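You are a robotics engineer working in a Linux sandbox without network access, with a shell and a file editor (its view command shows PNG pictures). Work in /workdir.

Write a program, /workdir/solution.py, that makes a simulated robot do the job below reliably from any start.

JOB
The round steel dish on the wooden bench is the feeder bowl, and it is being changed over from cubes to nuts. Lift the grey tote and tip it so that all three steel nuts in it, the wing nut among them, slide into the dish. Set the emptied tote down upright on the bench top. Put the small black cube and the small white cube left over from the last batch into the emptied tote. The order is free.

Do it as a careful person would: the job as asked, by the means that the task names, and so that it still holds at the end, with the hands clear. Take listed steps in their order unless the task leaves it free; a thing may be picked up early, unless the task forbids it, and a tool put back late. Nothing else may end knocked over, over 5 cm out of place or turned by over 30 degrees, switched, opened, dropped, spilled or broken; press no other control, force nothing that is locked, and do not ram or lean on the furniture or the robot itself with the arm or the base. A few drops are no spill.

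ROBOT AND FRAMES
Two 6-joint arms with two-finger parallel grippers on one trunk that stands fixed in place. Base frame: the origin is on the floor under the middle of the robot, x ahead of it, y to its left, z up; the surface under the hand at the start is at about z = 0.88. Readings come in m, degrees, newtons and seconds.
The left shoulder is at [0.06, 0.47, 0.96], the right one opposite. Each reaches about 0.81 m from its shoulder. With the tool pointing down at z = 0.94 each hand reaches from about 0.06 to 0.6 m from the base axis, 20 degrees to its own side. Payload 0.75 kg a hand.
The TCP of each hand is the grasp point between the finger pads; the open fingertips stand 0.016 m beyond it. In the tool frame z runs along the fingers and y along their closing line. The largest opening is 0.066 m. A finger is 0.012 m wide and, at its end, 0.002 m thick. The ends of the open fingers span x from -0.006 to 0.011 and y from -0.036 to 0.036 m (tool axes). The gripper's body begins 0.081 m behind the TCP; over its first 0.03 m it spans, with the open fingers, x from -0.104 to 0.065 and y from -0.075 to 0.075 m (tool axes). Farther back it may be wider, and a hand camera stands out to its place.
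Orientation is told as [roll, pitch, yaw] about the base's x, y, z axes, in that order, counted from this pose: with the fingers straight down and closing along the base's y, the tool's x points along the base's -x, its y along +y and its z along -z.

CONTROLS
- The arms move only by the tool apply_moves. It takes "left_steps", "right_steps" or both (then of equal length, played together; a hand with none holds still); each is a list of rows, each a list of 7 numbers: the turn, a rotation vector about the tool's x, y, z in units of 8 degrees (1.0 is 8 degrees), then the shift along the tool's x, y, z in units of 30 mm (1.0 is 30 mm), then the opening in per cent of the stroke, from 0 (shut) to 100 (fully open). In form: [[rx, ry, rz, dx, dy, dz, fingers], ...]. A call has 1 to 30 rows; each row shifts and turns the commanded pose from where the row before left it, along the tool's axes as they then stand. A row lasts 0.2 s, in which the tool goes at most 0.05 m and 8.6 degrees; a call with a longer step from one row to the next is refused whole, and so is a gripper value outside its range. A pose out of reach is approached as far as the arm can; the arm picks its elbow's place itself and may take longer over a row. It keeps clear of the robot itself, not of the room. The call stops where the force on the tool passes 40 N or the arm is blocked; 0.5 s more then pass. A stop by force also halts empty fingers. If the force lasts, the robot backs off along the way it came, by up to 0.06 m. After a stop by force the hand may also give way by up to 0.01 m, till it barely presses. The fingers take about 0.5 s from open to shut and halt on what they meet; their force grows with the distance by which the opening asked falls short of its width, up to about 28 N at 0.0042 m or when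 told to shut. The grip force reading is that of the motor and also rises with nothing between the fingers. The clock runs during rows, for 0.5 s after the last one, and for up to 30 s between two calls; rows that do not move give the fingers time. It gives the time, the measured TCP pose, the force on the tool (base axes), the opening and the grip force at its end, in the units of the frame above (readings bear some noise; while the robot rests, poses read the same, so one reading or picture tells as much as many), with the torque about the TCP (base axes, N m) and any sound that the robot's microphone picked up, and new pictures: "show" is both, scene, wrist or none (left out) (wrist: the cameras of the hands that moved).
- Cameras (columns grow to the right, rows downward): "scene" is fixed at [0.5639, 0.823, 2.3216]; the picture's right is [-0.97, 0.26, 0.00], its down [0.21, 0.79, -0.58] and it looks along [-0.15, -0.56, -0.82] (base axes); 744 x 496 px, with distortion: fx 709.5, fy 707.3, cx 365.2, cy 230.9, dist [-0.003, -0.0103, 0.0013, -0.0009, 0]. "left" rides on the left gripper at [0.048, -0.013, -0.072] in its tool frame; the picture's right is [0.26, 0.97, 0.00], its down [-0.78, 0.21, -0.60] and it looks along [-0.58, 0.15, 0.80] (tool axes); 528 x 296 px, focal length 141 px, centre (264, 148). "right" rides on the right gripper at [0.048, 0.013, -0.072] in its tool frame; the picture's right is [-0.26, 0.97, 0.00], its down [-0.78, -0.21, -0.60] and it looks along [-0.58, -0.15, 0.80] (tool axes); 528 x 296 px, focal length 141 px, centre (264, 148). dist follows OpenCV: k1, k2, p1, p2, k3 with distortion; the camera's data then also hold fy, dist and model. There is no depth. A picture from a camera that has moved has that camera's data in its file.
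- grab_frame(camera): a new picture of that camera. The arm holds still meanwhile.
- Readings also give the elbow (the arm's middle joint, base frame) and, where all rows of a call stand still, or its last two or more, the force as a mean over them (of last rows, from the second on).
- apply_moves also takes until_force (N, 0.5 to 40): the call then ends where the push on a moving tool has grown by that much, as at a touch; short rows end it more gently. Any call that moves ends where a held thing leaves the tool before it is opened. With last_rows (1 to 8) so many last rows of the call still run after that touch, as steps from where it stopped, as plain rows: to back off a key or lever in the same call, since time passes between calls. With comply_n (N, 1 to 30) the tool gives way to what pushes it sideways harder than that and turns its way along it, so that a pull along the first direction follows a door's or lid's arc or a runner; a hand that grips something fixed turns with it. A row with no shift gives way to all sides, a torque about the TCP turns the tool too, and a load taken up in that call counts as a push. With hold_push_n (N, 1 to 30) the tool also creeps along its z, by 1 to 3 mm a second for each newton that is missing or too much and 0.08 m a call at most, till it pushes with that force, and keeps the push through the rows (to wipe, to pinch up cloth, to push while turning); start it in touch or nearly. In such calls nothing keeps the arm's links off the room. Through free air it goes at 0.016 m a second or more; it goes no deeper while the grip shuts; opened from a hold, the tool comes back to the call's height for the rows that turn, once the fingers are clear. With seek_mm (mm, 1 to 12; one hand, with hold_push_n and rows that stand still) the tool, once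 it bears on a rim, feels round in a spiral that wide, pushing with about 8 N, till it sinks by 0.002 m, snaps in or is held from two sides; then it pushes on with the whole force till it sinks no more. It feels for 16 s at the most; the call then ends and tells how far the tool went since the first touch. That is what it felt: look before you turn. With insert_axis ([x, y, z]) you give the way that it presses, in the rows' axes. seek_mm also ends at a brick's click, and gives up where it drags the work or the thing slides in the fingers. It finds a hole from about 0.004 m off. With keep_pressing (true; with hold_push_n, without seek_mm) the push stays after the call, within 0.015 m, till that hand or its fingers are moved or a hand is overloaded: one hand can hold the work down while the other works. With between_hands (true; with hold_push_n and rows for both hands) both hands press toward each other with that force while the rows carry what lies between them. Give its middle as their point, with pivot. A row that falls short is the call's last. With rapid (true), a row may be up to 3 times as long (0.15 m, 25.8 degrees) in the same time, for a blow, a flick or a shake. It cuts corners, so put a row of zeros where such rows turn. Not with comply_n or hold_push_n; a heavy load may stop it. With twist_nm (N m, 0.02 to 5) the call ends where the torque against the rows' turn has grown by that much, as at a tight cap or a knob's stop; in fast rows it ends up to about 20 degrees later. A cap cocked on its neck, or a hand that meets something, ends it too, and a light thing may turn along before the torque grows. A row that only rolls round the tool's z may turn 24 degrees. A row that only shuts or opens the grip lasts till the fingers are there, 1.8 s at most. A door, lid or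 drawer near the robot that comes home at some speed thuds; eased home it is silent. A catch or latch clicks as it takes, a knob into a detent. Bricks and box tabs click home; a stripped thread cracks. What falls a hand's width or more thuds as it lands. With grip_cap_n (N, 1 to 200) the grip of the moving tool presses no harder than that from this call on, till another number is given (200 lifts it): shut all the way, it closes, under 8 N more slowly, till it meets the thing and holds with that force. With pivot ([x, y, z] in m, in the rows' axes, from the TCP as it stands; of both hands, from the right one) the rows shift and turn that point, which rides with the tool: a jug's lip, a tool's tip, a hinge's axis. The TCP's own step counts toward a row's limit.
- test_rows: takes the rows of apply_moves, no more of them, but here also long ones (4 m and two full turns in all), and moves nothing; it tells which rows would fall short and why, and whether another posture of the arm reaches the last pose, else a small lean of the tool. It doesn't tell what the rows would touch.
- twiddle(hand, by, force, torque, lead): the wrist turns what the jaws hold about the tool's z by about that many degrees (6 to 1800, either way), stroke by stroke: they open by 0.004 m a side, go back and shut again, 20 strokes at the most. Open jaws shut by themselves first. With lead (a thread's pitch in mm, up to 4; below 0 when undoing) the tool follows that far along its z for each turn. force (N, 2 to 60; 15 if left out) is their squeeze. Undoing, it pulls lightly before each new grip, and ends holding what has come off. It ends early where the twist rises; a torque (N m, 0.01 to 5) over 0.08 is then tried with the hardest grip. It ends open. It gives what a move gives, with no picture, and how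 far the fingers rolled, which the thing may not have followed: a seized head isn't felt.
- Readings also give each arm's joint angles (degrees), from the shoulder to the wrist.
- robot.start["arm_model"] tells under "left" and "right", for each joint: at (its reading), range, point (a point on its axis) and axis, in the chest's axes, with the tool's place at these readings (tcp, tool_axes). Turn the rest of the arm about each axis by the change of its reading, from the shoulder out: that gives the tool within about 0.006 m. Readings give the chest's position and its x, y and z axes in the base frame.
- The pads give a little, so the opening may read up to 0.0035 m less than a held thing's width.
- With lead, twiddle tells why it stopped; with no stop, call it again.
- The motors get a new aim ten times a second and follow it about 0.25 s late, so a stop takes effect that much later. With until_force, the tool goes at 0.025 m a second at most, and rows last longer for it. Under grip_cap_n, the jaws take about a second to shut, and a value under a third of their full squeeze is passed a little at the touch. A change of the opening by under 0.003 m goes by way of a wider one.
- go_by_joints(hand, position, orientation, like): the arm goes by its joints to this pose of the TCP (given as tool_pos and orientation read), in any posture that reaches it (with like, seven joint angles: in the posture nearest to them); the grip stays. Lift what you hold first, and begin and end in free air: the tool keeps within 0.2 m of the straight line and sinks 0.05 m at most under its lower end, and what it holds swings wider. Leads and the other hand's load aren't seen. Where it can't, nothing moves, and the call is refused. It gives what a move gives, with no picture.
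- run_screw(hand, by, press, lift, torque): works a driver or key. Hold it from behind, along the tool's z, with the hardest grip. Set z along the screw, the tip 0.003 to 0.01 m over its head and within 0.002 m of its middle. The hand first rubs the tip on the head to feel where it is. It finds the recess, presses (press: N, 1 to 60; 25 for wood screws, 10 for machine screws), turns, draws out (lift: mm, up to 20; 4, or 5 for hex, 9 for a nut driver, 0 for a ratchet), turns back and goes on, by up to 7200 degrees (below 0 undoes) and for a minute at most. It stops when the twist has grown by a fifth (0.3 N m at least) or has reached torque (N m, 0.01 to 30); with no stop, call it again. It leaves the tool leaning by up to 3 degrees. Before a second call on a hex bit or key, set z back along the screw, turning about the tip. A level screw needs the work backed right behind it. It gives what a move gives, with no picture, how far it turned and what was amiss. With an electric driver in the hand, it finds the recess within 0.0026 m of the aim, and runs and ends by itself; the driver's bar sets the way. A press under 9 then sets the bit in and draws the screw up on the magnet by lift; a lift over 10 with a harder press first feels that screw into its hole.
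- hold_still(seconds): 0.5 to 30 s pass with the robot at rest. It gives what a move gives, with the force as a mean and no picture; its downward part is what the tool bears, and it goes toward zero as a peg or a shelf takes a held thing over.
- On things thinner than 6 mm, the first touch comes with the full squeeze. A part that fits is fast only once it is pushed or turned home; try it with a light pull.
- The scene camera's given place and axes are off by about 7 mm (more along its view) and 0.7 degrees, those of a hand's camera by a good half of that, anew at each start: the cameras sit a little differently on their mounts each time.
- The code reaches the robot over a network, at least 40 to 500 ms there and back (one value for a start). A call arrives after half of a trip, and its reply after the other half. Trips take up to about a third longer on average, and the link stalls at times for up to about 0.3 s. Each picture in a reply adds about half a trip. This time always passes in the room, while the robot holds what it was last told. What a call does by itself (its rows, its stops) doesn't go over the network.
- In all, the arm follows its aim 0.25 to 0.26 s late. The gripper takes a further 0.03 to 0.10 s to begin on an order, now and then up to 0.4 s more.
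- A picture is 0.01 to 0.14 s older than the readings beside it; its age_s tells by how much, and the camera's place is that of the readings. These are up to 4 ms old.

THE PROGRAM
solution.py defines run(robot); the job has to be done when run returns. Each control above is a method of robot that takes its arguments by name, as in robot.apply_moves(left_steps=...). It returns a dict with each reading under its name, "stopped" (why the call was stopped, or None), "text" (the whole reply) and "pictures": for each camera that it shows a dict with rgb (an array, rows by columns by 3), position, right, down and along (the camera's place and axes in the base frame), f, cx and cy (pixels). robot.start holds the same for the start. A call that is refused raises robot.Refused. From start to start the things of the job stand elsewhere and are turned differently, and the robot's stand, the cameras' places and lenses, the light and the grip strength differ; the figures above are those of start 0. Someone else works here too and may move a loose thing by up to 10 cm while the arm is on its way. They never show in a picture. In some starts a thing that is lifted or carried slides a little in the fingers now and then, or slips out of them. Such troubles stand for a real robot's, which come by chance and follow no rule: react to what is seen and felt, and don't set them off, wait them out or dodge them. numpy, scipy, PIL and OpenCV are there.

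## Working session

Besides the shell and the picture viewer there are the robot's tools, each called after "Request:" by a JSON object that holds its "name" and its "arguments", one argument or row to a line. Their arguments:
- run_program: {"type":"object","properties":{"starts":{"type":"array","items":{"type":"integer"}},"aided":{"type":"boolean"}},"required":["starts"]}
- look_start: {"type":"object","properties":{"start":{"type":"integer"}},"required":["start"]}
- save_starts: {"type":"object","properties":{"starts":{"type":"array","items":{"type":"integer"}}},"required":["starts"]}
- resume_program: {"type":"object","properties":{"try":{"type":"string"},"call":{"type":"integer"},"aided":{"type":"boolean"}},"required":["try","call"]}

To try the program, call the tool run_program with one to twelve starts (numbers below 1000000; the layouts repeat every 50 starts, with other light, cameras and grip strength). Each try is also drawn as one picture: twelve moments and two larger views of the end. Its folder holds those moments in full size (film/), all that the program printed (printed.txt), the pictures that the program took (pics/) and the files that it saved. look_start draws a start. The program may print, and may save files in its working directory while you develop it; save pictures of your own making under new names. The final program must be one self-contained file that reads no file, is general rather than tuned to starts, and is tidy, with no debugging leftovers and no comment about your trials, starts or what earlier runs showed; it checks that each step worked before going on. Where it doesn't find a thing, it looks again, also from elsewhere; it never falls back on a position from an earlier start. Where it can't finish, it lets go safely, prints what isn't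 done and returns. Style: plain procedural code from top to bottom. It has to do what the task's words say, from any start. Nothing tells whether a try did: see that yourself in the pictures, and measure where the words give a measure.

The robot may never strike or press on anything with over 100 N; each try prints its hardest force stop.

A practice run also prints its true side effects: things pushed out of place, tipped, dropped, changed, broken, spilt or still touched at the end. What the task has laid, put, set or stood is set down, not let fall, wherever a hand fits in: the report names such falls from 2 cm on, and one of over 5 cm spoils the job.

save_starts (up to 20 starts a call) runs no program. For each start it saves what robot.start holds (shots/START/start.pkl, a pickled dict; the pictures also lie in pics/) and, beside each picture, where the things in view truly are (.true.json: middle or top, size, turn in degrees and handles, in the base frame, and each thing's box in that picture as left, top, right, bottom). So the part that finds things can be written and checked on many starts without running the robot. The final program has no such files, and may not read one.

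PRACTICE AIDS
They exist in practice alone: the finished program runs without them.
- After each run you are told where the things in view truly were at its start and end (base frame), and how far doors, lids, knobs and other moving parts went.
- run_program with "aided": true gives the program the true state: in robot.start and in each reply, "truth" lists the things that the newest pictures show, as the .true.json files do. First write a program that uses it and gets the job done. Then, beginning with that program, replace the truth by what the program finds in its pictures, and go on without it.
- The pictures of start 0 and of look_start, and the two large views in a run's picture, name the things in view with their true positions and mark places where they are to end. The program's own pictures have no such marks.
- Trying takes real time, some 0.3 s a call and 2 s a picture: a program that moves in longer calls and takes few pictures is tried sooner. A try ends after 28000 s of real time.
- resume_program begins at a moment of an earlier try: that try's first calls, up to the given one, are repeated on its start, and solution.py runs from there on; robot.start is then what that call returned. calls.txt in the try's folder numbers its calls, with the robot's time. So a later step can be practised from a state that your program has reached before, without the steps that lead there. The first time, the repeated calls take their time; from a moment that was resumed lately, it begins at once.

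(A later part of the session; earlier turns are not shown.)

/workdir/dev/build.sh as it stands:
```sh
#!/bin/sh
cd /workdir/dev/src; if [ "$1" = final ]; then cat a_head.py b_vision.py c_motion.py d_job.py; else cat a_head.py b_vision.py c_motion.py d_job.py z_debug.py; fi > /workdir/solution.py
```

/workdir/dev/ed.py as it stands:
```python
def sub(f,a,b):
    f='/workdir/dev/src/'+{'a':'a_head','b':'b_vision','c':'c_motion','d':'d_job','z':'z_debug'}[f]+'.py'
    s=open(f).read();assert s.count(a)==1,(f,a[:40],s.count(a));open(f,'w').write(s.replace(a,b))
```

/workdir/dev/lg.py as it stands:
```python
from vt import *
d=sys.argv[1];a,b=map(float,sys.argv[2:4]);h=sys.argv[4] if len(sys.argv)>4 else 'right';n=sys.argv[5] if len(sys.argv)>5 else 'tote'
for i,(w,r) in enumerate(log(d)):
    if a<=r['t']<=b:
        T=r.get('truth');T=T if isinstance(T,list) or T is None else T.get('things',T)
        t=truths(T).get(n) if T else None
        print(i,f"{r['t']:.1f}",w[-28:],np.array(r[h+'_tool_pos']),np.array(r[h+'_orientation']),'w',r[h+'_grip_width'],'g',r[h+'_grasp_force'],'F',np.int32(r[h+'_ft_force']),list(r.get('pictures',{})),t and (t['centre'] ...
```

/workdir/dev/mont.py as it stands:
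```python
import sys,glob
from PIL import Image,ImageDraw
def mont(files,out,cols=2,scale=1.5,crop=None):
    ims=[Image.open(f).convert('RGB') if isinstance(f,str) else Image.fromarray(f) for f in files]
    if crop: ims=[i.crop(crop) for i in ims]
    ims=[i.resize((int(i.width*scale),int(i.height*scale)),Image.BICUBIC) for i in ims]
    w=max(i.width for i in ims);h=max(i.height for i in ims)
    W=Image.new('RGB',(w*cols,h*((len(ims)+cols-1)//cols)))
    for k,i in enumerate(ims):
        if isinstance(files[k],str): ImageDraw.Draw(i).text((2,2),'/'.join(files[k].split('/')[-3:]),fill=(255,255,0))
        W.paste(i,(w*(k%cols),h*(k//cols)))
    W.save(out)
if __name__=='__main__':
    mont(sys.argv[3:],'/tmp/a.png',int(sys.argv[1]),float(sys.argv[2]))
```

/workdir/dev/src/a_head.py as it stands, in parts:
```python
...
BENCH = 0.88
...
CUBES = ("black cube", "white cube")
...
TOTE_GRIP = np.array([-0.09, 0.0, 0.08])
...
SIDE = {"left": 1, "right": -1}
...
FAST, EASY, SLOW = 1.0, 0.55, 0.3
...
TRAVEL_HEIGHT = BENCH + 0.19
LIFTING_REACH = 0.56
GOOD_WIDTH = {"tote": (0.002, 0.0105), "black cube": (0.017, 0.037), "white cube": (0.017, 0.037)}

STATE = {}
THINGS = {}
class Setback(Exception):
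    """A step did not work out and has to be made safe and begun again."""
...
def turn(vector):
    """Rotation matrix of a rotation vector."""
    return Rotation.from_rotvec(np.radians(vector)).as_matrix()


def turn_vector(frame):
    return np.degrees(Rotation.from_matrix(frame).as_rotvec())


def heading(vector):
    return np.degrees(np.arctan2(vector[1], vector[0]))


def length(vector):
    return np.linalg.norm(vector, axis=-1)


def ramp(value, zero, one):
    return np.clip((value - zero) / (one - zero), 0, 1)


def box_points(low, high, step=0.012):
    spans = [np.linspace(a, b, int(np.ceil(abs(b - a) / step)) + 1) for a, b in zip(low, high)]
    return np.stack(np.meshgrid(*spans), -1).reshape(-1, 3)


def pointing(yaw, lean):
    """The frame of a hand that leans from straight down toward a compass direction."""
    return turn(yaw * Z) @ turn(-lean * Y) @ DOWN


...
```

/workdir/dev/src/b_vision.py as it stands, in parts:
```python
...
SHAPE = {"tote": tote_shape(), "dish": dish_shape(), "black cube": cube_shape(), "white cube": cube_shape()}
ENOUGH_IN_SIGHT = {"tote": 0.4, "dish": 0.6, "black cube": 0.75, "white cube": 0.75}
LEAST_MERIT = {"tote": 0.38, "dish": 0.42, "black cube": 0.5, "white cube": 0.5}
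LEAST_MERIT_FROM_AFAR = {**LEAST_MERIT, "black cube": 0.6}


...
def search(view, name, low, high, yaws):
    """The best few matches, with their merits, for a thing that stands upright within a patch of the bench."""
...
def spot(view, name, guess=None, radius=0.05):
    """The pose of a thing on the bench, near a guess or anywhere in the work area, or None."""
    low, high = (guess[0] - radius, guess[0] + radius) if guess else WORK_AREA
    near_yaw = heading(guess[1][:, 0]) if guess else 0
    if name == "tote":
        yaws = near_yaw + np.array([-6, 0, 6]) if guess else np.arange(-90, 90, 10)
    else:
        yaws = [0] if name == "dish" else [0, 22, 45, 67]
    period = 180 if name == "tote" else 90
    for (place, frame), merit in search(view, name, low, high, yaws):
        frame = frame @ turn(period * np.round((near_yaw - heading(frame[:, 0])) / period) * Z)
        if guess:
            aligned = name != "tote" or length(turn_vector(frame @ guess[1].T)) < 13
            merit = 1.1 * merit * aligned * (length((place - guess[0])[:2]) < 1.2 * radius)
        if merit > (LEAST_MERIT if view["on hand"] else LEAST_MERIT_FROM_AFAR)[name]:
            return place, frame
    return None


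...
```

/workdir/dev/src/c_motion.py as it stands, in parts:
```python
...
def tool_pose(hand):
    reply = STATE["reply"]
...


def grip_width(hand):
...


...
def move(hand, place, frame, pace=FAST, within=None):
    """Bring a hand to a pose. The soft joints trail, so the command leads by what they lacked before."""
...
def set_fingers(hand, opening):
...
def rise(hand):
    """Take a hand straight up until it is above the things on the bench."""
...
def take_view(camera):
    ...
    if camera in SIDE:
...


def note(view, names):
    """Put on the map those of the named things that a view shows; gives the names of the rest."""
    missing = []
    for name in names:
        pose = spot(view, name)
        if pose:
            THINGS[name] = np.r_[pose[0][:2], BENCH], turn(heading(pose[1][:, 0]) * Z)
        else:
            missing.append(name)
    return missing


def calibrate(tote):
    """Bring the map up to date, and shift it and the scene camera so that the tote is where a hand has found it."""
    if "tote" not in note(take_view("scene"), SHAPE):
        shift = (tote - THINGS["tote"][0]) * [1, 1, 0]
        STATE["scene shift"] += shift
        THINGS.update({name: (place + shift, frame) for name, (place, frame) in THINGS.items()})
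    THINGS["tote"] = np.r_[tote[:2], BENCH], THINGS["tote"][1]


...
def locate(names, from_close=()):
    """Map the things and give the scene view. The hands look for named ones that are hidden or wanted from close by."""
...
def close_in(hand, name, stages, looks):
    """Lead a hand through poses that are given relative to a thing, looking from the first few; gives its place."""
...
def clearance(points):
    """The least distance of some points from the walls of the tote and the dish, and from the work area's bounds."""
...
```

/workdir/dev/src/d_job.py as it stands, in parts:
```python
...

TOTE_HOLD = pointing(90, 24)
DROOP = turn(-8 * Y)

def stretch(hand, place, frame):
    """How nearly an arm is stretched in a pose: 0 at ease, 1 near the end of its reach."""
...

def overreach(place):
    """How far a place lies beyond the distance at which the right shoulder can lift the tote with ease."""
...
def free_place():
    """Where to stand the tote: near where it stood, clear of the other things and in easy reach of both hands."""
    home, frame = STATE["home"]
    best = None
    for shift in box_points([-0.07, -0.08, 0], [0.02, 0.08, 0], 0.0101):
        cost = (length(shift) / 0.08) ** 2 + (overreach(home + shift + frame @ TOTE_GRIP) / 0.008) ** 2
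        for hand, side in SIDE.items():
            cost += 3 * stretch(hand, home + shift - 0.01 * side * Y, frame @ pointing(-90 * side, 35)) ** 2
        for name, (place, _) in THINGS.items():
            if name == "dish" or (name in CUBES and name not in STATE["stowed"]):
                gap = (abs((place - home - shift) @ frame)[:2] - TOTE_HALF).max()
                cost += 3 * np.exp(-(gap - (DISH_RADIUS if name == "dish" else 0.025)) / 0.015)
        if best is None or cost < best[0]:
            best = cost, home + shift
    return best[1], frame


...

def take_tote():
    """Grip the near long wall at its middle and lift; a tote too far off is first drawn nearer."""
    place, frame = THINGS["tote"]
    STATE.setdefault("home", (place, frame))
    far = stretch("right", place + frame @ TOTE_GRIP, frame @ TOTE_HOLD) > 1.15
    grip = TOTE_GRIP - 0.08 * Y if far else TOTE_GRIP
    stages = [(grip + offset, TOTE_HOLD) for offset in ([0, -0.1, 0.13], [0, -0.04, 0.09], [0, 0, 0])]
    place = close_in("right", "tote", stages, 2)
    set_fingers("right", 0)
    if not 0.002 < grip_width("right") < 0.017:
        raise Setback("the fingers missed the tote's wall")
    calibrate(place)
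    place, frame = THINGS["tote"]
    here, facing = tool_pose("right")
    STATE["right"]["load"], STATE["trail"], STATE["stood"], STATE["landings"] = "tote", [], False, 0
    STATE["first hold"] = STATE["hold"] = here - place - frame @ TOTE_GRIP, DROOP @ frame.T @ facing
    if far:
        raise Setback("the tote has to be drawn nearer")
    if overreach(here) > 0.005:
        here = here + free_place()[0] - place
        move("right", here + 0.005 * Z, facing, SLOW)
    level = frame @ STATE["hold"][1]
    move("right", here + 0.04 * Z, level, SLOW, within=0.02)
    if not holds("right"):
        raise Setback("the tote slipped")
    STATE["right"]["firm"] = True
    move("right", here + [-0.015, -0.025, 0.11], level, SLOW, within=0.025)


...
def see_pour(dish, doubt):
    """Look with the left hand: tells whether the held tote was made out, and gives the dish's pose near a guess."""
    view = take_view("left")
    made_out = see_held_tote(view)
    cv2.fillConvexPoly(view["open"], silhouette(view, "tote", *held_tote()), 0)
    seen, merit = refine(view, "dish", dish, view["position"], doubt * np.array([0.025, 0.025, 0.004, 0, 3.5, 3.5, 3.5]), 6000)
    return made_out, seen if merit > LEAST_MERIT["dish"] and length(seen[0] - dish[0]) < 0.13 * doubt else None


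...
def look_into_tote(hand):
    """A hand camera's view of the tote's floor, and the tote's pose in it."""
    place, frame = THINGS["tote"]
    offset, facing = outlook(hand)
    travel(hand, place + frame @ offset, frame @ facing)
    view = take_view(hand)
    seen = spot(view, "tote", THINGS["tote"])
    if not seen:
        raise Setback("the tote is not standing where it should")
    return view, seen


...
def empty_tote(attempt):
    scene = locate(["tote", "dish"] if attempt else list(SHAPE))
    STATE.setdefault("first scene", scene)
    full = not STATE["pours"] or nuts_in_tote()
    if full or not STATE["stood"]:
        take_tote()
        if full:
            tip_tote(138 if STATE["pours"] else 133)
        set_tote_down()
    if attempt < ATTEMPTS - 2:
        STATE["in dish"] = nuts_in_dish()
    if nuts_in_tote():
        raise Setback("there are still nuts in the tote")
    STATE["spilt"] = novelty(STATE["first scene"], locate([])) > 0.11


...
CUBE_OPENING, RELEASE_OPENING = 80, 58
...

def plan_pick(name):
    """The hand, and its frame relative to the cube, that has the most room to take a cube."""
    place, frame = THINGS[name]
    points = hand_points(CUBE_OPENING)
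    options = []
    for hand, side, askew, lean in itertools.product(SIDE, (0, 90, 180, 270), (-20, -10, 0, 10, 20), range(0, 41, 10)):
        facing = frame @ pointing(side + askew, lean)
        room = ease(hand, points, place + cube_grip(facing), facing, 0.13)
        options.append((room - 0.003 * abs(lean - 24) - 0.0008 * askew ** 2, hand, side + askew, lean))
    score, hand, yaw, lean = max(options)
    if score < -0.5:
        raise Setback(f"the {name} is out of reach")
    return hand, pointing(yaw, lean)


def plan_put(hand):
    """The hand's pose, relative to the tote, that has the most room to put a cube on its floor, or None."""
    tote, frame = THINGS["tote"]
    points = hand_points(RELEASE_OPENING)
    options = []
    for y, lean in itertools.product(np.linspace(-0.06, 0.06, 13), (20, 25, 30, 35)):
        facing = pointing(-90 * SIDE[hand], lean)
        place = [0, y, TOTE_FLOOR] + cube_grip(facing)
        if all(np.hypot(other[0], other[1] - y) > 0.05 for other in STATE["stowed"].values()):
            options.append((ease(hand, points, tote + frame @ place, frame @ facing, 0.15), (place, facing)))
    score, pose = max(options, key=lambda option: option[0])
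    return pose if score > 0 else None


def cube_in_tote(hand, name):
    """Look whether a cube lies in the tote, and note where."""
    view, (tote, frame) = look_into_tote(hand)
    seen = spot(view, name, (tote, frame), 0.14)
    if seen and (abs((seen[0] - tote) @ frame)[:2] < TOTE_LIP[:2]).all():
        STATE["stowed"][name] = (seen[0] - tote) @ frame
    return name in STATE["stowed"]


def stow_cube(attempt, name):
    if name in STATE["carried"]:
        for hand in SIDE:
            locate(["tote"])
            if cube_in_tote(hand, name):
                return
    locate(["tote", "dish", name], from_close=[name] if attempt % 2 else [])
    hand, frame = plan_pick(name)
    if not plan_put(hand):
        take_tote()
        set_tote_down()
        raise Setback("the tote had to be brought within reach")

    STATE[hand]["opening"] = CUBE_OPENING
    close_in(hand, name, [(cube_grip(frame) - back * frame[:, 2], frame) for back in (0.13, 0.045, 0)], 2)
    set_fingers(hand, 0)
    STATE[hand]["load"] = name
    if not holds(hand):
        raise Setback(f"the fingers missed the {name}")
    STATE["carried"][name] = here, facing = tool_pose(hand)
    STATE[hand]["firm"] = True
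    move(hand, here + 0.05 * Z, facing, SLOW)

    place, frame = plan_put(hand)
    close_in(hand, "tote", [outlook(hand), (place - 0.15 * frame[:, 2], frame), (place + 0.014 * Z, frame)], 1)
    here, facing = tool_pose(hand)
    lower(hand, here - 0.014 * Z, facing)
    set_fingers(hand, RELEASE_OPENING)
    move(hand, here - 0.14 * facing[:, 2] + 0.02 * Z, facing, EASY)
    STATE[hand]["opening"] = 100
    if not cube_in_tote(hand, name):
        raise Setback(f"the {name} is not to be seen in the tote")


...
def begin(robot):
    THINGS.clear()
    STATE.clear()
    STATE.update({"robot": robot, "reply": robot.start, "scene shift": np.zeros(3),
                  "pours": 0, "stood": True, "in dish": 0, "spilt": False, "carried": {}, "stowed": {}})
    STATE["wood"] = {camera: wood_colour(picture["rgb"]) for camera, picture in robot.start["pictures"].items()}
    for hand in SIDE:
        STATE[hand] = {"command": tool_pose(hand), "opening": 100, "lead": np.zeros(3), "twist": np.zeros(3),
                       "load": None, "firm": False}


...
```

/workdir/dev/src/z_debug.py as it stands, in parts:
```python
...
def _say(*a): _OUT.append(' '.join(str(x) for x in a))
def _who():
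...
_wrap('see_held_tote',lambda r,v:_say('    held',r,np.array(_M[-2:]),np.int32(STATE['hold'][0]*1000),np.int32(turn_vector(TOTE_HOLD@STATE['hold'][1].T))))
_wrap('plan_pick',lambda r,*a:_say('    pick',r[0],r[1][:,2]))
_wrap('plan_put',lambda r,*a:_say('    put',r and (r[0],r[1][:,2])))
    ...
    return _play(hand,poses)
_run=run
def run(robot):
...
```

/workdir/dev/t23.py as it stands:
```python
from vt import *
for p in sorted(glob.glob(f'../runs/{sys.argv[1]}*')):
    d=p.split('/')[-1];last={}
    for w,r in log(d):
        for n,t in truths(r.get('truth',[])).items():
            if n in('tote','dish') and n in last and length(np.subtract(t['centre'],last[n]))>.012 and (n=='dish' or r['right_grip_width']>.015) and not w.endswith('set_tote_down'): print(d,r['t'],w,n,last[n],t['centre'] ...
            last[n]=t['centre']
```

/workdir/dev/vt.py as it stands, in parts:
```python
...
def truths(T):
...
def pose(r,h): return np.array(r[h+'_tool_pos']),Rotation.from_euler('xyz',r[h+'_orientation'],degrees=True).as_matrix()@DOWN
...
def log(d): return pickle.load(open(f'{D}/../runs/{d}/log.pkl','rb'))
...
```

```bash
cd /workdir/dev && grep "!!" ../runs/017_start307/out.txt | cut -c1-120 | head -8; python3 lg.py 017_start307 21 36 | cut -c1-190;  python3 lg.py 017_start307 128 140 | cut -c1-190; grep -A22 "injected" ../runs/017_start308/out.txt | cut -c1-130; grep -E "black cube|pick|!!" ../runs/017_start344/out.txt | tail -32 | cut -c1-110
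```

```text
!!SETBACK in move the tote slipped
!! 130.7 let_go/set_tote_down weak grip right 0.1 0.017 [0.4253, -0.1485, 1.1936]
!! injected 130.7 let_go/set_tote_down
!!SETBACK in move the tote slipped
!!SETBACK in move the right hand can't reach [0.28 0.08 1.09]
!!SETBACK in move the right hand can't reach [0.28 0.08 1.09]
!!SETBACK in move the right hand can't reach [0.28 0.08 1.09]
!!SETBACK in move the right hand can't reach [0.28 0.08 1.09]
15 22.8 take_tote [ 0.331 -0.006  0.967] [ -4.  -22.3  89.8] w 0.0047 g 33.2 F [ 6  7 -9] [] ([0.418, -0.001, 0.942], -90.0, 1, [0.88, 1.004])
16 24.0 take_tote [ 0.329 -0.005  0.993] [ -5.9 -24.6  90.7] w 0.0046 g 32.8 F [  4   7 -12] [] ([0.416, 0.002, 0.97], -89.0, 2, [0.903, 1.037])
17 25.7 take_tote [ 0.316 -0.026  1.054] [ -4.4 -22.9  89.7] w 0.0046 g 32.8 F [  1   1 -15] [] ([0.404, -0.021, 1.03], -90.0, 1, [0.967, 1.093])
18 27.5 tip_tote [ 0.339 -0.076  1.101] [ -5.9 -21.7  68. ] w 0.0157 g 33.2 F [ 5  8 -9] [] ([0.384, -0.084, 0.998], -110.0, 34, [0.887, 1.109])
19 28.8 let_go [ 0.339 -0.076  1.101] [ -6.  -21.7  68. ] w 0.0157 g 33.3 F [ 5  8 -8] [] ([0.384, -0.084, 0.998], -110.0, 34, [0.888, 1.109])
20 31.9 let_go/set_tote_down [0.321 0.01  1.096] [  1.6 -24.8  86.9] w 0.0157 g 33.1 F [-15 -24 -18] [] ([0.355, 0.018, 0.986], -89.0, 41, [0.872, 1.101])
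21 33.9 let_go/set_tote_down [0.278 0.019 1.048] [  2.3 -24.1  87.8] w 0.0134 g 33.2 F [13 23  5] [] ([0.349, 0.026, 0.964], -88.0, 18, [0.876, 1.051])
22 35.4 let_go/set_tote_down [0.276 0.013 1.016] [  1.  -25.9  88.2] w 0.0118 g 33.2 F [ 9 22  4] [] ([0.361, 0.02, 0.949], -89.0, 6, [0.879, 1.019])
87 129.7 let_go/set_tote_down [ 0.425 -0.149  1.194] [ 30.6 -11.1 -29.1] w 0.004 g 32.7 F [-16 -15 -23] [] ([0.415, -0.21, 1.129], 158.0, 36, [1.005, 1.252])
88 130.7 let_go/set_tote_down [ 0.425 -0.148  1.194] [ 30.1 -12.  -28.3] w 0.017 g 0.1 F [ -9  -9 -12] [] ([0.469, 0.006, 0.951], -179.0, 6, [0.879, 1.022])
89 132.4 let_go/set_tote_down [ 0.406 -0.149  1.188] [ 17.4 -20.7 -17.9] w 0.0 g 26.3 F [ -9 -11 -10] [] ([0.476, 0.029, 0.94], -169.0, 0, [0.88, 1.0])
90 133.7 let_go [ 0.405 -0.148  1.188] [ 17.3 -20.8 -17.8] w 0.0 g 25.4 F [-7 -9 -8] [] ([0.476, 0.029, 0.94], -169.0, 0, [0.88, 1.0])
91 135.1 let_go [ 0.406 -0.148  1.188] [ 17.2 -20.9 -17.5] w 0.0379 g 0.1 F [-6 -6 -5] [] ([0.476, 0.029, 0.94], -169.0, 0, [0.88, 1.0])
92 138.4 let_go/park [ 0.112 -0.206  1.102] [-0.4  0.1 77.6] w 0.066 g 0.1 F [ 2 15  5] [] ([0.476, 0.029, 0.94], -169.0, 0, [0.88, 1.0])
93 138.4 locate [ 0.112 -0.206  1.102] [-0.4  0.1 77.6] w 0.066 g 0.1 F [ 2 15  5] ['scene'] ([0.476, 0.029, 0.94], -169.0, 0, [0.88, 1.0])
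94 138.4 locate [ 0.112 -0.206  1.102] [-0.4  0.1 77.6] w 0.066 g 0.1 F [ 2 15  5] ['scene'] ([0.476, 0.029, 0.94], -169.0, 0, [0.88, 1.0])
95 138.4 locate [ 0.112 -0.206  1.102] [-0.4  0.1 77.6] w 0.066 g 0.1 F [ 2 15  5] ['scene'] ([0.476, 0.029, 0.94], -169.0, 0, [0.88, 1.0])
96 138.4 locate [ 0.112 -0.206  1.102] [-0.4  0.1 77.6] w 0.066 g 0.1 F [ 2 15  5] ['scene'] ([0.476, 0.029, 0.94], -169.0, 0, [0.88, 1.0])
!! injected 193.1 stow_cube/close_in
199.7 let_go/park l [0.113 0.204 1.099] err [ 3 -5 -1] lead [-3  5  5] F 12 w 0.0659 q [ 78 -15  99   0  97   0]
    search tote scene [0.55 0.55 0.25] [ 0.417 -0.017  0.875] [0 0 0]
    search dish scene [0.68 0.23 0.2 ] [ 0.544 -0.291  0.882] [-1  0  0]
    search black cube scene [0.67 0.47 0.39] [0.415 0.024 0.88 ] [ 0  0 -2]
    search white cube scene [0.73 0.51 0.4 ] [0.441 0.2   0.88 ] [ 0  1 66]
204.2 stow_cube/look_into_tote l [0.415 0.066 1.06 ] err [-2  2  0] lead [ 2 -2  4] F 22 w 0.0659 q [ 44  27  53  11  84 -37]
    search tote wrist [0.62 0.62 0.62] [ 0.42  -0.032  0.881] [-1 -1 -2]
    search white cube wrist [0.52 0.52 0.22] [0.484 0.095 0.871] [-5  4 -1]
    in tote white cube [ 0.059  0.13  -0.009]
207.4 let_go/park l [0.113 0.206 1.098] err [ 3 -3 -1] lead [-3  3  5] F 12 w 0.0659 q [ 79 -16  99   0  97   0]
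    search black cube scene [0.34 0.34 0.34] [0.255 0.04  0.879] [ 0 -1  6]
    search black cube scene [0.36 0.36 0.35] [ 0.303 -0.333  0.878] [ 0 -1 81]
    search black cube scene [0.75 0.31 0.3 ] [ 0.373 -0.162  0.879] [ 0  0 43]
    search black cube scene [0.36 0.35 0.35] [0.252 0.071 0.882] [0 0 4]
    search black cube scene [0.36 0.35 0.34] [0.252 0.07  0.882] [0 0 3]
    search black cube wrist [0.51 0.38 0.33] [ 0.27  -0.044  0.875] [  0  -2 -11]
    pick right [ 0.633  0.112 -0.766]
    search black cube wrist [0.42 0.35 0.23] [ 0.206 -0.094  0.853] [-3  0  0]
    search black cube scene [0.36 0.35 0.33] [0.252 0.07  0.883] [0 0 3]
    search black cube wrist [0.48 0.33 0.33] [ 0.271 -0.043  0.873] [  1  -2 -11]
    search black cube wrist [0.76 0.36 0.29] [ 0.372 -0.145  0.855] [ 3 -5 41]
    pick right [-0.    -0.342 -0.94 ]
    search black cube wrist [0.28 0.19 0.17] [ 0.373 -0.179  0.874] [ 0 -1 -6]
    search black cube scene [0.36 0.35 0.35] [0.252 0.07  0.882] [0 0 3]
    search black cube wrist [0.49 0.39 0.35] [ 0.272 -0.042  0.873] [  0  -2 -11]
    search black cube wrist [0.75 0.35 0.34] [ 0.372 -0.146  0.856] [ 1 -2 44]
    pick right [-0.    -0.342 -0.94 ]
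    search black cube wrist [0.25 0.22 0.17] [ 0.382 -0.175  0.878] [-1 -1 -2]
    search black cube scene [0.36 0.35 0.34] [0.252 0.072 0.882] [0 0 5]
    search black cube wrist [0.51 0.36 0.3 ] [ 0.272 -0.036  0.866] [  0  -2 -11]
    pick right [ 0.633  0.112 -0.766]
    search black cube wrist [0.38 0.36 0.26] [ 0.226 -0.05   0.867] [ 0 -4 -7]
    search black cube scene [0.35 0.35 0.35] [0.252 0.071 0.882] [0 0 4]
    search black cube wrist [0.36 0.36 0.33] [ 0.635 -0.312  0.881] [-4  0 26]
    search black cube wrist [0.77 0.3  0.29] [ 0.372 -0.143  0.855] [ 6 -3 48]
    pick right [-0.342  0.    -0.94 ]
    search black cube wrist [0.72 0.21 0.16] [ 0.379 -0.162  0.877] [-1 -2 39]
    search black cube wrist [0.76 0.75 0.73] [ 0.379 -0.163  0.879] [ 0  0 41]
    search black cube wrist [0.68 0.4  0.33] [0.423 0.074 0.883] [ 0 -1 -1]
    in tote black cube [0.003 0.044 0.001]
    search black cube scene [0.6  0.34 0.34] [0.414 0.069 0.876] [-1  0  2]
    pick left [-0.    -0.5   -0.866]
```

```bash
cd /workdir/dev && cat > t36.py <<'E'
from vt import *
import re,collections
S=collections.defaultdict(list)
for p in sorted(glob.glob('../runs/01[2-9]*')+glob.glob('../runs/0[2-9]*')):
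    d=p.split('/')[-1];L=log(d);t=0;who=''
    if 'truth' not in L[0][1]: continue
    for l in open(p+'/out.txt'):
        m=re.match(r'([\d.]+) (\S+)',l)
        if m: t=float(m[1]);who=m[2]
        m=re.match(r'    search (\w+ cube) (wrist|scene) \[(.*?)\] \[(.*?)\]',l)
        if m:
            T=[truths(r['truth']).get(m[1]) for w,r in L if r['t']<=t+.5];T=[x for x in T if x]
            allc=[c['centre'] for w,r in L if abs(r['t']-t)<.5 for c in r['truth'] if c['name']=='cube']
            pl=np.array(m[4].split(),float);me=np.array(m[3].split(),float)
            ok=any(length((pl-c)[:2])<.04 for c in allc)
            S[m[1],m[2],who.split('/')[-1] if m[2]=='wrist' else '',ok].append(me[0])
for k in sorted(S): a=np.sort(S[k]);print(k,len(a),a[:9] if k[3] else a[-9:])
E
python3 t36.py; python3 t23.py 2>/dev/null | tail -22 | cut -c1-150
```

```text
('black cube', 'scene', '', False) 83 [0.51 0.52 0.52 0.53 0.54 0.58 0.58 0.6  0.78]
('black cube', 'scene', '', True) 202 [0.44 0.45 0.45 0.45 0.46 0.46 0.48 0.49 0.5 ]
('black cube', 'wrist', 'close_in', False) 3 [0.34 0.38 0.42]
('black cube', 'wrist', 'close_in', True) 82 [0.25 0.28 0.48 0.54 0.57 0.59 0.63 0.68 0.68]
('black cube', 'wrist', 'locate', False) 70 [0.49 0.49 0.49 0.51 0.51 0.51 0.52 0.66 0.77]
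('black cube', 'wrist', 'locate', True) 17 [0.3  0.68 0.7  0.75 0.75 0.76 0.76 0.76 0.77]
('black cube', 'wrist', 'look_into_tote', False) 2 [0.35 0.38]
('black cube', 'wrist', 'look_into_tote', True) 39 [0.55 0.58 0.61 0.62 0.62 0.63 0.65 0.65 0.66]
('white cube', 'scene', '', False) 3 [0.54 0.54 0.55]
('white cube', 'scene', '', True) 282 [0.51 0.51 0.52 0.53 0.53 0.54 0.55 0.56 0.56]
('white cube', 'wrist', 'close_in', True) 84 [0.57 0.59 0.59 0.59 0.61 0.61 0.62 0.62 0.62]
('white cube', 'wrist', 'locate', True) 2 [0.67 0.71]
('white cube', 'wrist', 'look_into_tote', False) 4 [0.21 0.25 0.52 0.69]
('white cube', 'wrist', 'look_into_tote', True) 38 [0.49 0.52 0.52 0.53 0.54 0.54 0.58 0.62 0.62]
```

```bash
cd /workdir/dev && sed -i 's/^            S\[m\[1\]/            if (not ok and me[0]>.53) or (ok and m[2]=="wrist" and me[0]<.56): print(d,t,who[-14:],ok,l.strip()[7:])\n&/' t36.py && python3 t36.py | grep -v "^("; cat > t37.py <<'E'
from vt import *
for p in sorted(glob.glob('../runs/00[89]*')+glob.glob('../runs/0[1-9]*')):
    d=p.split('/')[-1];L=log(d);last={}
    if 'truth' not in L[0][1]: continue
    for i,(w,r) in enumerate(L):
        for n,t in truths(r['truth']).items():
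            c=np.array(t['centre'])
            if n in last:
                c0,j,y0=last[n];free=all(min(q['left_grip_width'],q['right_grip_width'])>.035 for _,q in L[j:i+1]) if n!='dish' else True
                if n=='tote': free=all(q['right_grip_width']>.02 for _,q in L[j:i+1])
                if n in CUBES: free=all(not .015<q[h+'_grip_width']<.04 for h in SIDE for _,q in L[j:i+1])
                if free and length(c-c0)>.02 and c[2]>.8 and length(c-c0)<.12 and (n not in CUBES or c[2]<.894): print(d,n,round(L[j][1]['t']),round(r['t']),w[-26:],(c-c0)[:2],t['yaw']-y0,np.round(r['right_tool_pos'],2))
            last[n]=c,i,t['yaw']
E
python3 t37.py
```

```text
012_start0 163.4 _cube/close_in True black cube wrist [0.48 0.45 0.43] [ 0.246 -0.203  0.882] [ 1 -1 20]
012_start0 198.2 look_into_tote True black cube wrist [0.55 0.47 0.29] [0.402 0.048 0.888] [ 2 -1  8]
012_start0 244.7 look_into_tote False white cube wrist [0.69 0.68 0.27] [ 0.4   -0.085  0.886] [-4  3 -5]
012_start17 18.0 _tote/close_in False black cube scene [0.58 0.47 0.45] [ 0.251 -0.414  0.881] [ 0  0 17]
012_start17 260.3 look_into_tote True white cube wrist [0.52 0.51 0.24] [ 0.404 -0.09   0.884] [ 0 -1  0]
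012_start19 16.7 _tote/close_in False black cube scene [0.54 0.54 0.53] [ 0.328 -0.07   0.881] [0 1 0]
012_start19 165.1 let_go/park False black cube scene [0.58 0.46 0.45] [0.301 0.026 0.879] [0 0 7]
012_start47 14.6 _tote/close_in False black cube scene [0.6  0.57 0.54] [ 0.199 -0.341  0.879] [ 0  0 13]
012_start47 264.0 look_into_tote True white cube wrist [0.52 0.26 0.2 ] [0.378 0.064 0.875] [-1  4  2]
013_start30 277.1 look_into_tote True white cube wrist [0.49 0.47 0.27] [ 0.438 -0.06   0.882] [3 0 4]
013_start31 220.9 look_into_tote True white cube wrist [0.53 0.51 0.25] [ 0.41  -0.104  0.884] [-2  0 -5]
013_start32 106.2 set_tote_down False white cube scene [0.55 0.55 0.4 ] [0.581 0.084 0.88 ] [ 0  1 -1]
013_start32 219.1 let_go/park False white cube scene [0.54 0.53 0.48] [0.581 0.084 0.88 ] [ 1  1 87]
013_start32 227.1 be/locate/park False white cube scene [0.54 0.53 0.47] [0.581 0.084 0.88 ] [ 0  1 -1]
014_start136 244.1 look_into_tote True white cube wrist [0.54 0.49 0.23] [ 0.468 -0.054  0.884] [-1  0  0]
014_start141 5.7 let_go/park False black cube scene [0.78 0.4  0.34] [ 0.286 -0.282  0.88 ] [ 0  1 24]
014_start142 181.5 _cube/close_in True black cube wrist [0.54 0.46 0.16] [ 0.233 -0.152  0.88 ] [ 0  0 55]
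014_start144 179.5 ow_cube/locate False black cube wrist [0.66 0.37 0.37] [ 0.353 -0.221  0.878] [ 4 -5 23]
015_start7 215.5 look_into_tote True white cube wrist [0.54 0.5  0.4 ] [ 0.337 -0.119  0.876] [-3  0  0]
017_start136 165.1 ow_cube/locate False black cube wrist [0.77 0.55 0.47] [ 0.382 -0.204  0.885] [ 5  1 45]
017_start304 205.0 ow_cube/locate True black cube wrist [0.3  0.3  0.28] [0.441 0.32  0.888] [-1  0 38]
017_start344 216.7 _cube/close_in True black cube wrist [0.28 0.19 0.17] [ 0.373 -0.179  0.874] [ 0 -1 -6]
017_start344 237.3 _cube/close_in True black cube wrist [0.25 0.22 0.17] [ 0.382 -0.175  0.878] [-1 -1 -2]
009_start7 tote 133 134 look_into_tote [0.031 0.001] 0.0 [ 0.38 -0.04  1.06]
009_start7 tote 134 136 let_go/park [0.033 0.   ] 0.0 [ 0.11 -0.2   1.1 ]
010_start22 tote 211 213 let_go [-0.024  0.021] 5.0 [ 0.11 -0.21  1.1 ]
010_start7 tote 115 117 let_go/park [0.063 0.026] 0.0 [ 0.11 -0.2   1.1 ]
013_start27 tote 149 152 nuts_in_dish [0.002 0.072] 0.0 [ 0.47 -0.25  1.06]
013_start32 tote 282 284 stow_cube [-0.006  0.035] 0.0 [ 0.11 -0.21  1.1 ]
014_start136 tote 156 160 let_go/park [ 0.045 -0.061] 0.0 [ 0.11 -0.21  1.1 ]
014_start139 tote 148 150 look_into_tote [-0.017  0.017] 0.0 [ 0.39 -0.11  1.06]
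014_start139 tote 150 150 look_into_tote [-0.026  0.027] -1.0 [ 0.39 -0.11  1.06]
015_start7 tote 136 139 look_into_tote [-0.013 -0.027] 0.0 [ 0.38 -0.06  1.06]
015_start7 tote 139 139 look_into_tote [-0.009 -0.02 ] 0.0 [ 0.38 -0.06  1.06]
015_start7 tote 139 142 let_go/park [-0.019 -0.042] 0.0 [ 0.11 -0.21  1.1 ]
016_start185 tote 163 166 locate/park [-0.032 -0.052] 0.0 [ 0.11 -0.21  1.1 ]
```

```bash
cd /workdir/dev && cat > /tmp/e.py <<'E'
import sys;sys.path.insert(0,'/workdir/dev')
from ed import sub
sub('b','''LEAST_MERIT = {"tote": 0.38, "dish": 0.42, "black cube": 0.5, "white cube": 0.5}
LEAST_MERIT_FROM_AFAR = {**LEAST_MERIT, "black cube": 0.6}
''','''LEAST_MERIT = {"near a guess": {"tote": 0.345, "dish": 0.38, "black cube": 0.455, "white cube": 0.455},
               "scene": {"tote": 0.38, "dish": 0.42, "black cube": 0.6, "white cube": 0.5},
               "hand": {"tote": 0.48, "dish": 0.5, "black cube": 0.58, "white cube": 0.57}}
''')
sub('b','''    for (place, frame), merit in search(view, name, low, high, yaws):
''','''    least = LEAST_MERIT["near a guess" if guess else "hand" if view["on hand"] else "scene"][name]
    for (place, frame), merit in search(view, name, low, high, yaws):
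''')
sub('b','''            merit = 1.1 * merit * aligned * (length((place - guess[0])[:2]) < 1.2 * radius)
        if merit > (LEAST_MERIT if view["on hand"] else LEAST_MERIT_FROM_AFAR)[name]:
''','''            merit *= aligned and length((place - guess[0])[:2]) < 1.2 * radius
        if merit > least:
''')
sub('d','merit > LEAST_MERIT["dish"] and','merit > 0.4 and')
sub('c','''        pose = spot(view, name)
        if pose:
            THINGS[name] = np.r_[pose[0][:2], BENCH], turn(heading(pose[1][:, 0]) * Z)
        else:
            missing.append(name)
''','''        pose = spot(view, name)
        if not pose:
            missing.append(name)
            continue
        # From afar a hand's camera is less exact than the scene camera, so it only confirms a place nearby.
        confirmed = view["on hand"] and name in THINGS and length((pose[0] - THINGS[name][0])[:2]) < 0.035
        THINGS[name] = THINGS[name][0] if confirmed else np.r_[pose[0][:2], BENCH], turn(heading(pose[1][:, 0]) * Z)
''')
sub('c','''    if "tote" not in note(take_view("scene"), SHAPE):''','''    if "tote" not in note(take_view("scene"), ("tote", "dish")):''')
sub('c','''    seen = spot(view, "tote", THINGS["tote"])
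    if not seen:
        return view
''','''    seen = spot(view, "tote")
    if not seen or length(turn_vector(THINGS["tote"][1] @ seen[1].T)) > 10:
        return view
''')
s=open('/workdir/dev/src/d_job.py').read()
sub('d',s[s.index('def take_tote('):s.index('    level = frame @ STATE["hold"][1]')],'''def grip_tote(hand, aside):
    """Shut a hand on the tote's near long wall, so far to its own side of the middle; gives the tote's place."""
    grip, hold = TOTE_GRIP + aside * SIDE[hand] * Y, pointing(-90 * SIDE[hand], TOTE_LEAN)
    stages = [(grip + [0, back * SIDE[hand], up], hold) for back, up in ((0.1, 0.13), (0.04, 0.09), (0, 0))]
    place = close_in(hand, "tote", stages, 2)
    set_fingers(hand, 0)
    if not 0.002 < grip_width(hand) < 0.017:
        raise Setback("the fingers missed the tote's wall")
    return place


def slide_tote():
    """Slide the tote to a free place with the nearer hand."""
    hand = "left" if THINGS["tote"][0][1] > 0 else "right"
    place = grip_tote(hand, 0.07)
    stand, frame = free_place()
    here, facing = tool_pose(hand)
    swing = frame @ THINGS["tote"][1].T
    move(hand, place + stand - THINGS["tote"][0] + swing @ (here - place) + 0.003 * Z, swing @ facing, SLOW)
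    set_fingers(hand, 100)
    rise(hand)


def take_tote():
    """Grip the tote with the right hand, draw it near enough to be lifted, and lift it."""
    place, frame = THINGS["tote"]
    if stretch("right", place + frame @ TOTE_GRIP, frame @ pointing(90, TOTE_LEAN)) > 1.1:
        slide_tote()
        locate(["tote"])
    calibrate(grip_tote("right", 0))
    place, frame = THINGS["tote"]
    here, facing = tool_pose("right")
    STATE["right"]["load"], STATE["trail"], STATE["stood"], STATE["landings"] = "tote", [], False, 0
    STATE["first hold"] = STATE["hold"] = here - place - frame @ TOTE_GRIP, DROOP @ frame.T @ facing
    if overreach(here) > 0.005:
        here = here + free_place()[0] - place
        move("right", here + 0.005 * Z, facing, SLOW)
''')
sub('d','TOTE_HOLD = pointing(90, 24)\n','TOTE_LEAN = 24\n')
sub('d','''    for shift in box_points([-0.07, -0.08, 0], [0.02, 0.08, 0], 0.0101):
''','''    for shift in box_points([min(NEAREST_STAND - home[0], -0.03), -0.12, 0], [0.02, 0.08, 0], 0.0101):
''')
sub('a','LIFTING_REACH = 0.56\n','LIFTING_REACH, NEAREST_STAND = 0.56, 0.395\n')
sub('d','''    STATE.setdefault("first scene", scene)
''','''    STATE.setdefault("first scene", scene)
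''')
sub('d','home, frame = STATE["home"]','home, frame = STATE["first scene"]["map"]["tote"]')
sub('d','''    """The hand, and its frame relative to the cube, that has the most room to take a cube."""''','''    """The hand, and its frame relative to a cube, with the most room to see and take it; and whether that is ample."""''')
sub('d','''        options.append((room - 0.003 * abs(lean - 24) - 0.0008 * askew ** 2, hand, side + askew, lean))
''','''        if room > 0:
            room *= ramp(clearance(np.linspace(place + 0.025 * Z, place + facing @ [0.048, 0, -0.22], 30)), -0.002, 0.015)
        options.append((room - 0.003 * abs(lean - 24) - 0.001 * askew ** 2, hand, side + askew, lean))
''')
sub('d','''    return hand, pointing(yaw, lean)
''','''    return hand, pointing(yaw, lean), score > 0.2
''')
sub('d','''def cube_in_tote(hand, name):
    """Look whether a cube lies in the tote, and note where."""
    view, (tote, frame) = look_into_tote(hand)
    seen = spot(view, name, (tote, frame), 0.14)
''','''def cube_in_tote(hand, name, expected):
    """Look whether a cube lies in the tote, at the expected place on its floor or elsewhere, and note where."""
    view, (tote, frame) = look_into_tote(hand)
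    seen = spot(view, name, (tote + frame @ expected, frame)) or spot(view, name)
''')
s=open('/workdir/dev/src/d_job.py').read()
sub('d',s[s.index('def stow_cube('):s.index('    STATE[hand]["opening"] = CUBE_OPENING')],'''def stow_cube(attempt, name):
    if name in STATE["aimed"]:
        for hand in SIDE:
            locate(["tote"])
            if cube_in_tote(hand, name):
                return
    locate(["tote", "dish", name], from_close=[name] if attempt % 2 else [])
    hand, frame, ample = plan_pick(name)
    if not plan_put(hand) or (not ample and length(free_place()[0] - THINGS["tote"][0]) > 0.02):
        slide_tote()
        raise Setback("the tote had to be moved first")

''')
sub('d','''def cube_in_tote(hand, name, expected):
    """Look whether a cube lies in the tote, at the expected place on its floor or elsewhere, and note where."""''','''def cube_in_tote(hand, name):
    """Look whether a cube lies in the tote, where it was to be put or elsewhere, and note where."""''')
sub('d','frame @ expected, frame))','frame @ STATE["aimed"][name], frame))')
sub('d','''    place, frame = plan_put(hand)
''','''    place, frame = plan_put(hand)
    STATE["aimed"][name] = place * [1, 1, 0]
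''')
sub('d','"carried": {}, ','"carried": {}, "aimed": {}, ')
sub('z','TOTE_HOLD','pointing(90,24)')
E
python3 /tmp/e.py; echo "TOTE_HOLD=pointing(90,24)" >> vt.py; cat > t38.py <<'E'
from vt import *
src=open('src/d_job.py').read();exec(src[src.index('def plan_pick'):src.index('def plan_put')].replace('score > 0.2','round(score,2),yaw,lean'))
THINGS.update(tote=(np.array([.41,.03,BENCH]),np.eye(3)),dish=(np.array([.55,-.23,BENCH]),np.eye(3)))
for x in(.30,.37):
  for gap in(.01,.025,.04,.055,.07):
    o=[]
    for yaw in(0,20,45,70):
        THINGS['black cube']=np.array([x,.03-.15-gap,BENCH]),turn(yaw*Z);t=time.time();r=plan_pick('black cube');o.append(f'{r[0][0]} {r[2]:5} {r[3]+yaw:4} {r[4]:2}')
    print(x,gap,' | '.join(o),round(time.time()-t,1))
E
python3 t38.py
```

```text
0.3 0.01 r -0.01  180 20 | r  0.15   30 30 | r  0.21   45 30 | r  0.13   60 30 0.1
0.3 0.025 r  0.46   80 30 | r  0.28   30 30 | r  0.48   45 30 | r  0.55   70 30 0.1
0.3 0.04 r  0.95   90 40 | r  0.69  100 30 | r  0.52   45 30 | r  0.75   80 30 0.1
0.3 0.055 r  1.28   90 40 | r  1.24  100 40 | r  0.65  115 40 | r  0.92   80 30 0.1
0.3 0.07 r  1.38   90 30 | r  1.38  110 30 | r  1.04  125 40 | r   1.0   80 30 0.1
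0.37 0.01 r -0.01   90 20 | r -0.01  110 20 | r -0.01  315 20 | r -0.01  340 20 0.1
0.37 0.025 r  0.42   90 30 | r  0.09  100 30 | r -0.01  315 20 | r  0.08   80 30 0.1
0.37 0.04 r  0.97   90 40 | r  0.69  100 30 | r  0.05  115 40 | r  0.68   80 30 0.1
0.37 0.055 r  1.35   90 40 | r  1.16  100 40 | r  0.64  115 40 | r  1.07   80 40 0.1
0.37 0.07 r  1.38   90 30 | r  1.32  110 30 | r  0.96  115 30 | r  1.27   80 30 0.1
```

```bash
cd /workdir/dev && cat > /tmp/e.py <<'E'
import sys;sys.path.insert(0,'/workdir/dev')
from ed import sub
s=open('/workdir/dev/src/z_debug.py').read()
sub('z',s[s.index('_SLIPS='):s.index('_run=run')],'''import os as _os
_START=int(_os.getcwd().split('start')[-1].split('_')[0])
_SLIPS={305:('tote',24,20),308:('white cube',2,60),344:('black cube',6,60)}
_play=play;_N={}
def play(hand,poses):
    arm=STATE[hand];k=_SLIPS.get(_START)
    if arm['firm']:
        _N[arm['load']]=_N.get(arm['load'],0)+1
        if k and k[:2]==(arm['load'],_N[arm['load']]):
            r=STATE['robot'].apply_moves(**{hand+'_steps':[[0]*6+[k[2]]]*3+[[0]*7]*(arm['load']=='tote')})
            _say('!! injected',r['t'],_who())
    return _play(hand,poses)
def _shove(to):
    global free_place
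    f=free_place;free_place=lambda:to;slide_tote();free_place=f;_say('!! shoved')
_take=take_tote
def take_tote():
    if _START==304 and not _N.get('s'): _N['s']=1;_shove((THINGS['tote'][0]+[.09,.03,0],turn(6*Z)));locate(['tote'])
    _take()
_stow=stow_cube
def stow_cube(a,n):
    if _START==336 and not _N.get('s'):
        _N['s']=1;p=THINGS['tote'][0].copy();p[1]=THINGS[n][0][1]+.165;p[0]+=.03;_shove((p,np.eye(3)))
    _stow(a,n)
''')
sub('z',"_say('    pick',r[0],r[1][:,2])","_say('    pick',r[0],r[1][:,2],r[2])")
E
python3 /tmp/e.py && ./build.sh && python3 -m pyflakes ../solution.py 2>&1 | head; python3 -m py_compile ../solution.py && echo ok
```

```text
python3.13: No module named pyflakes
ok
```

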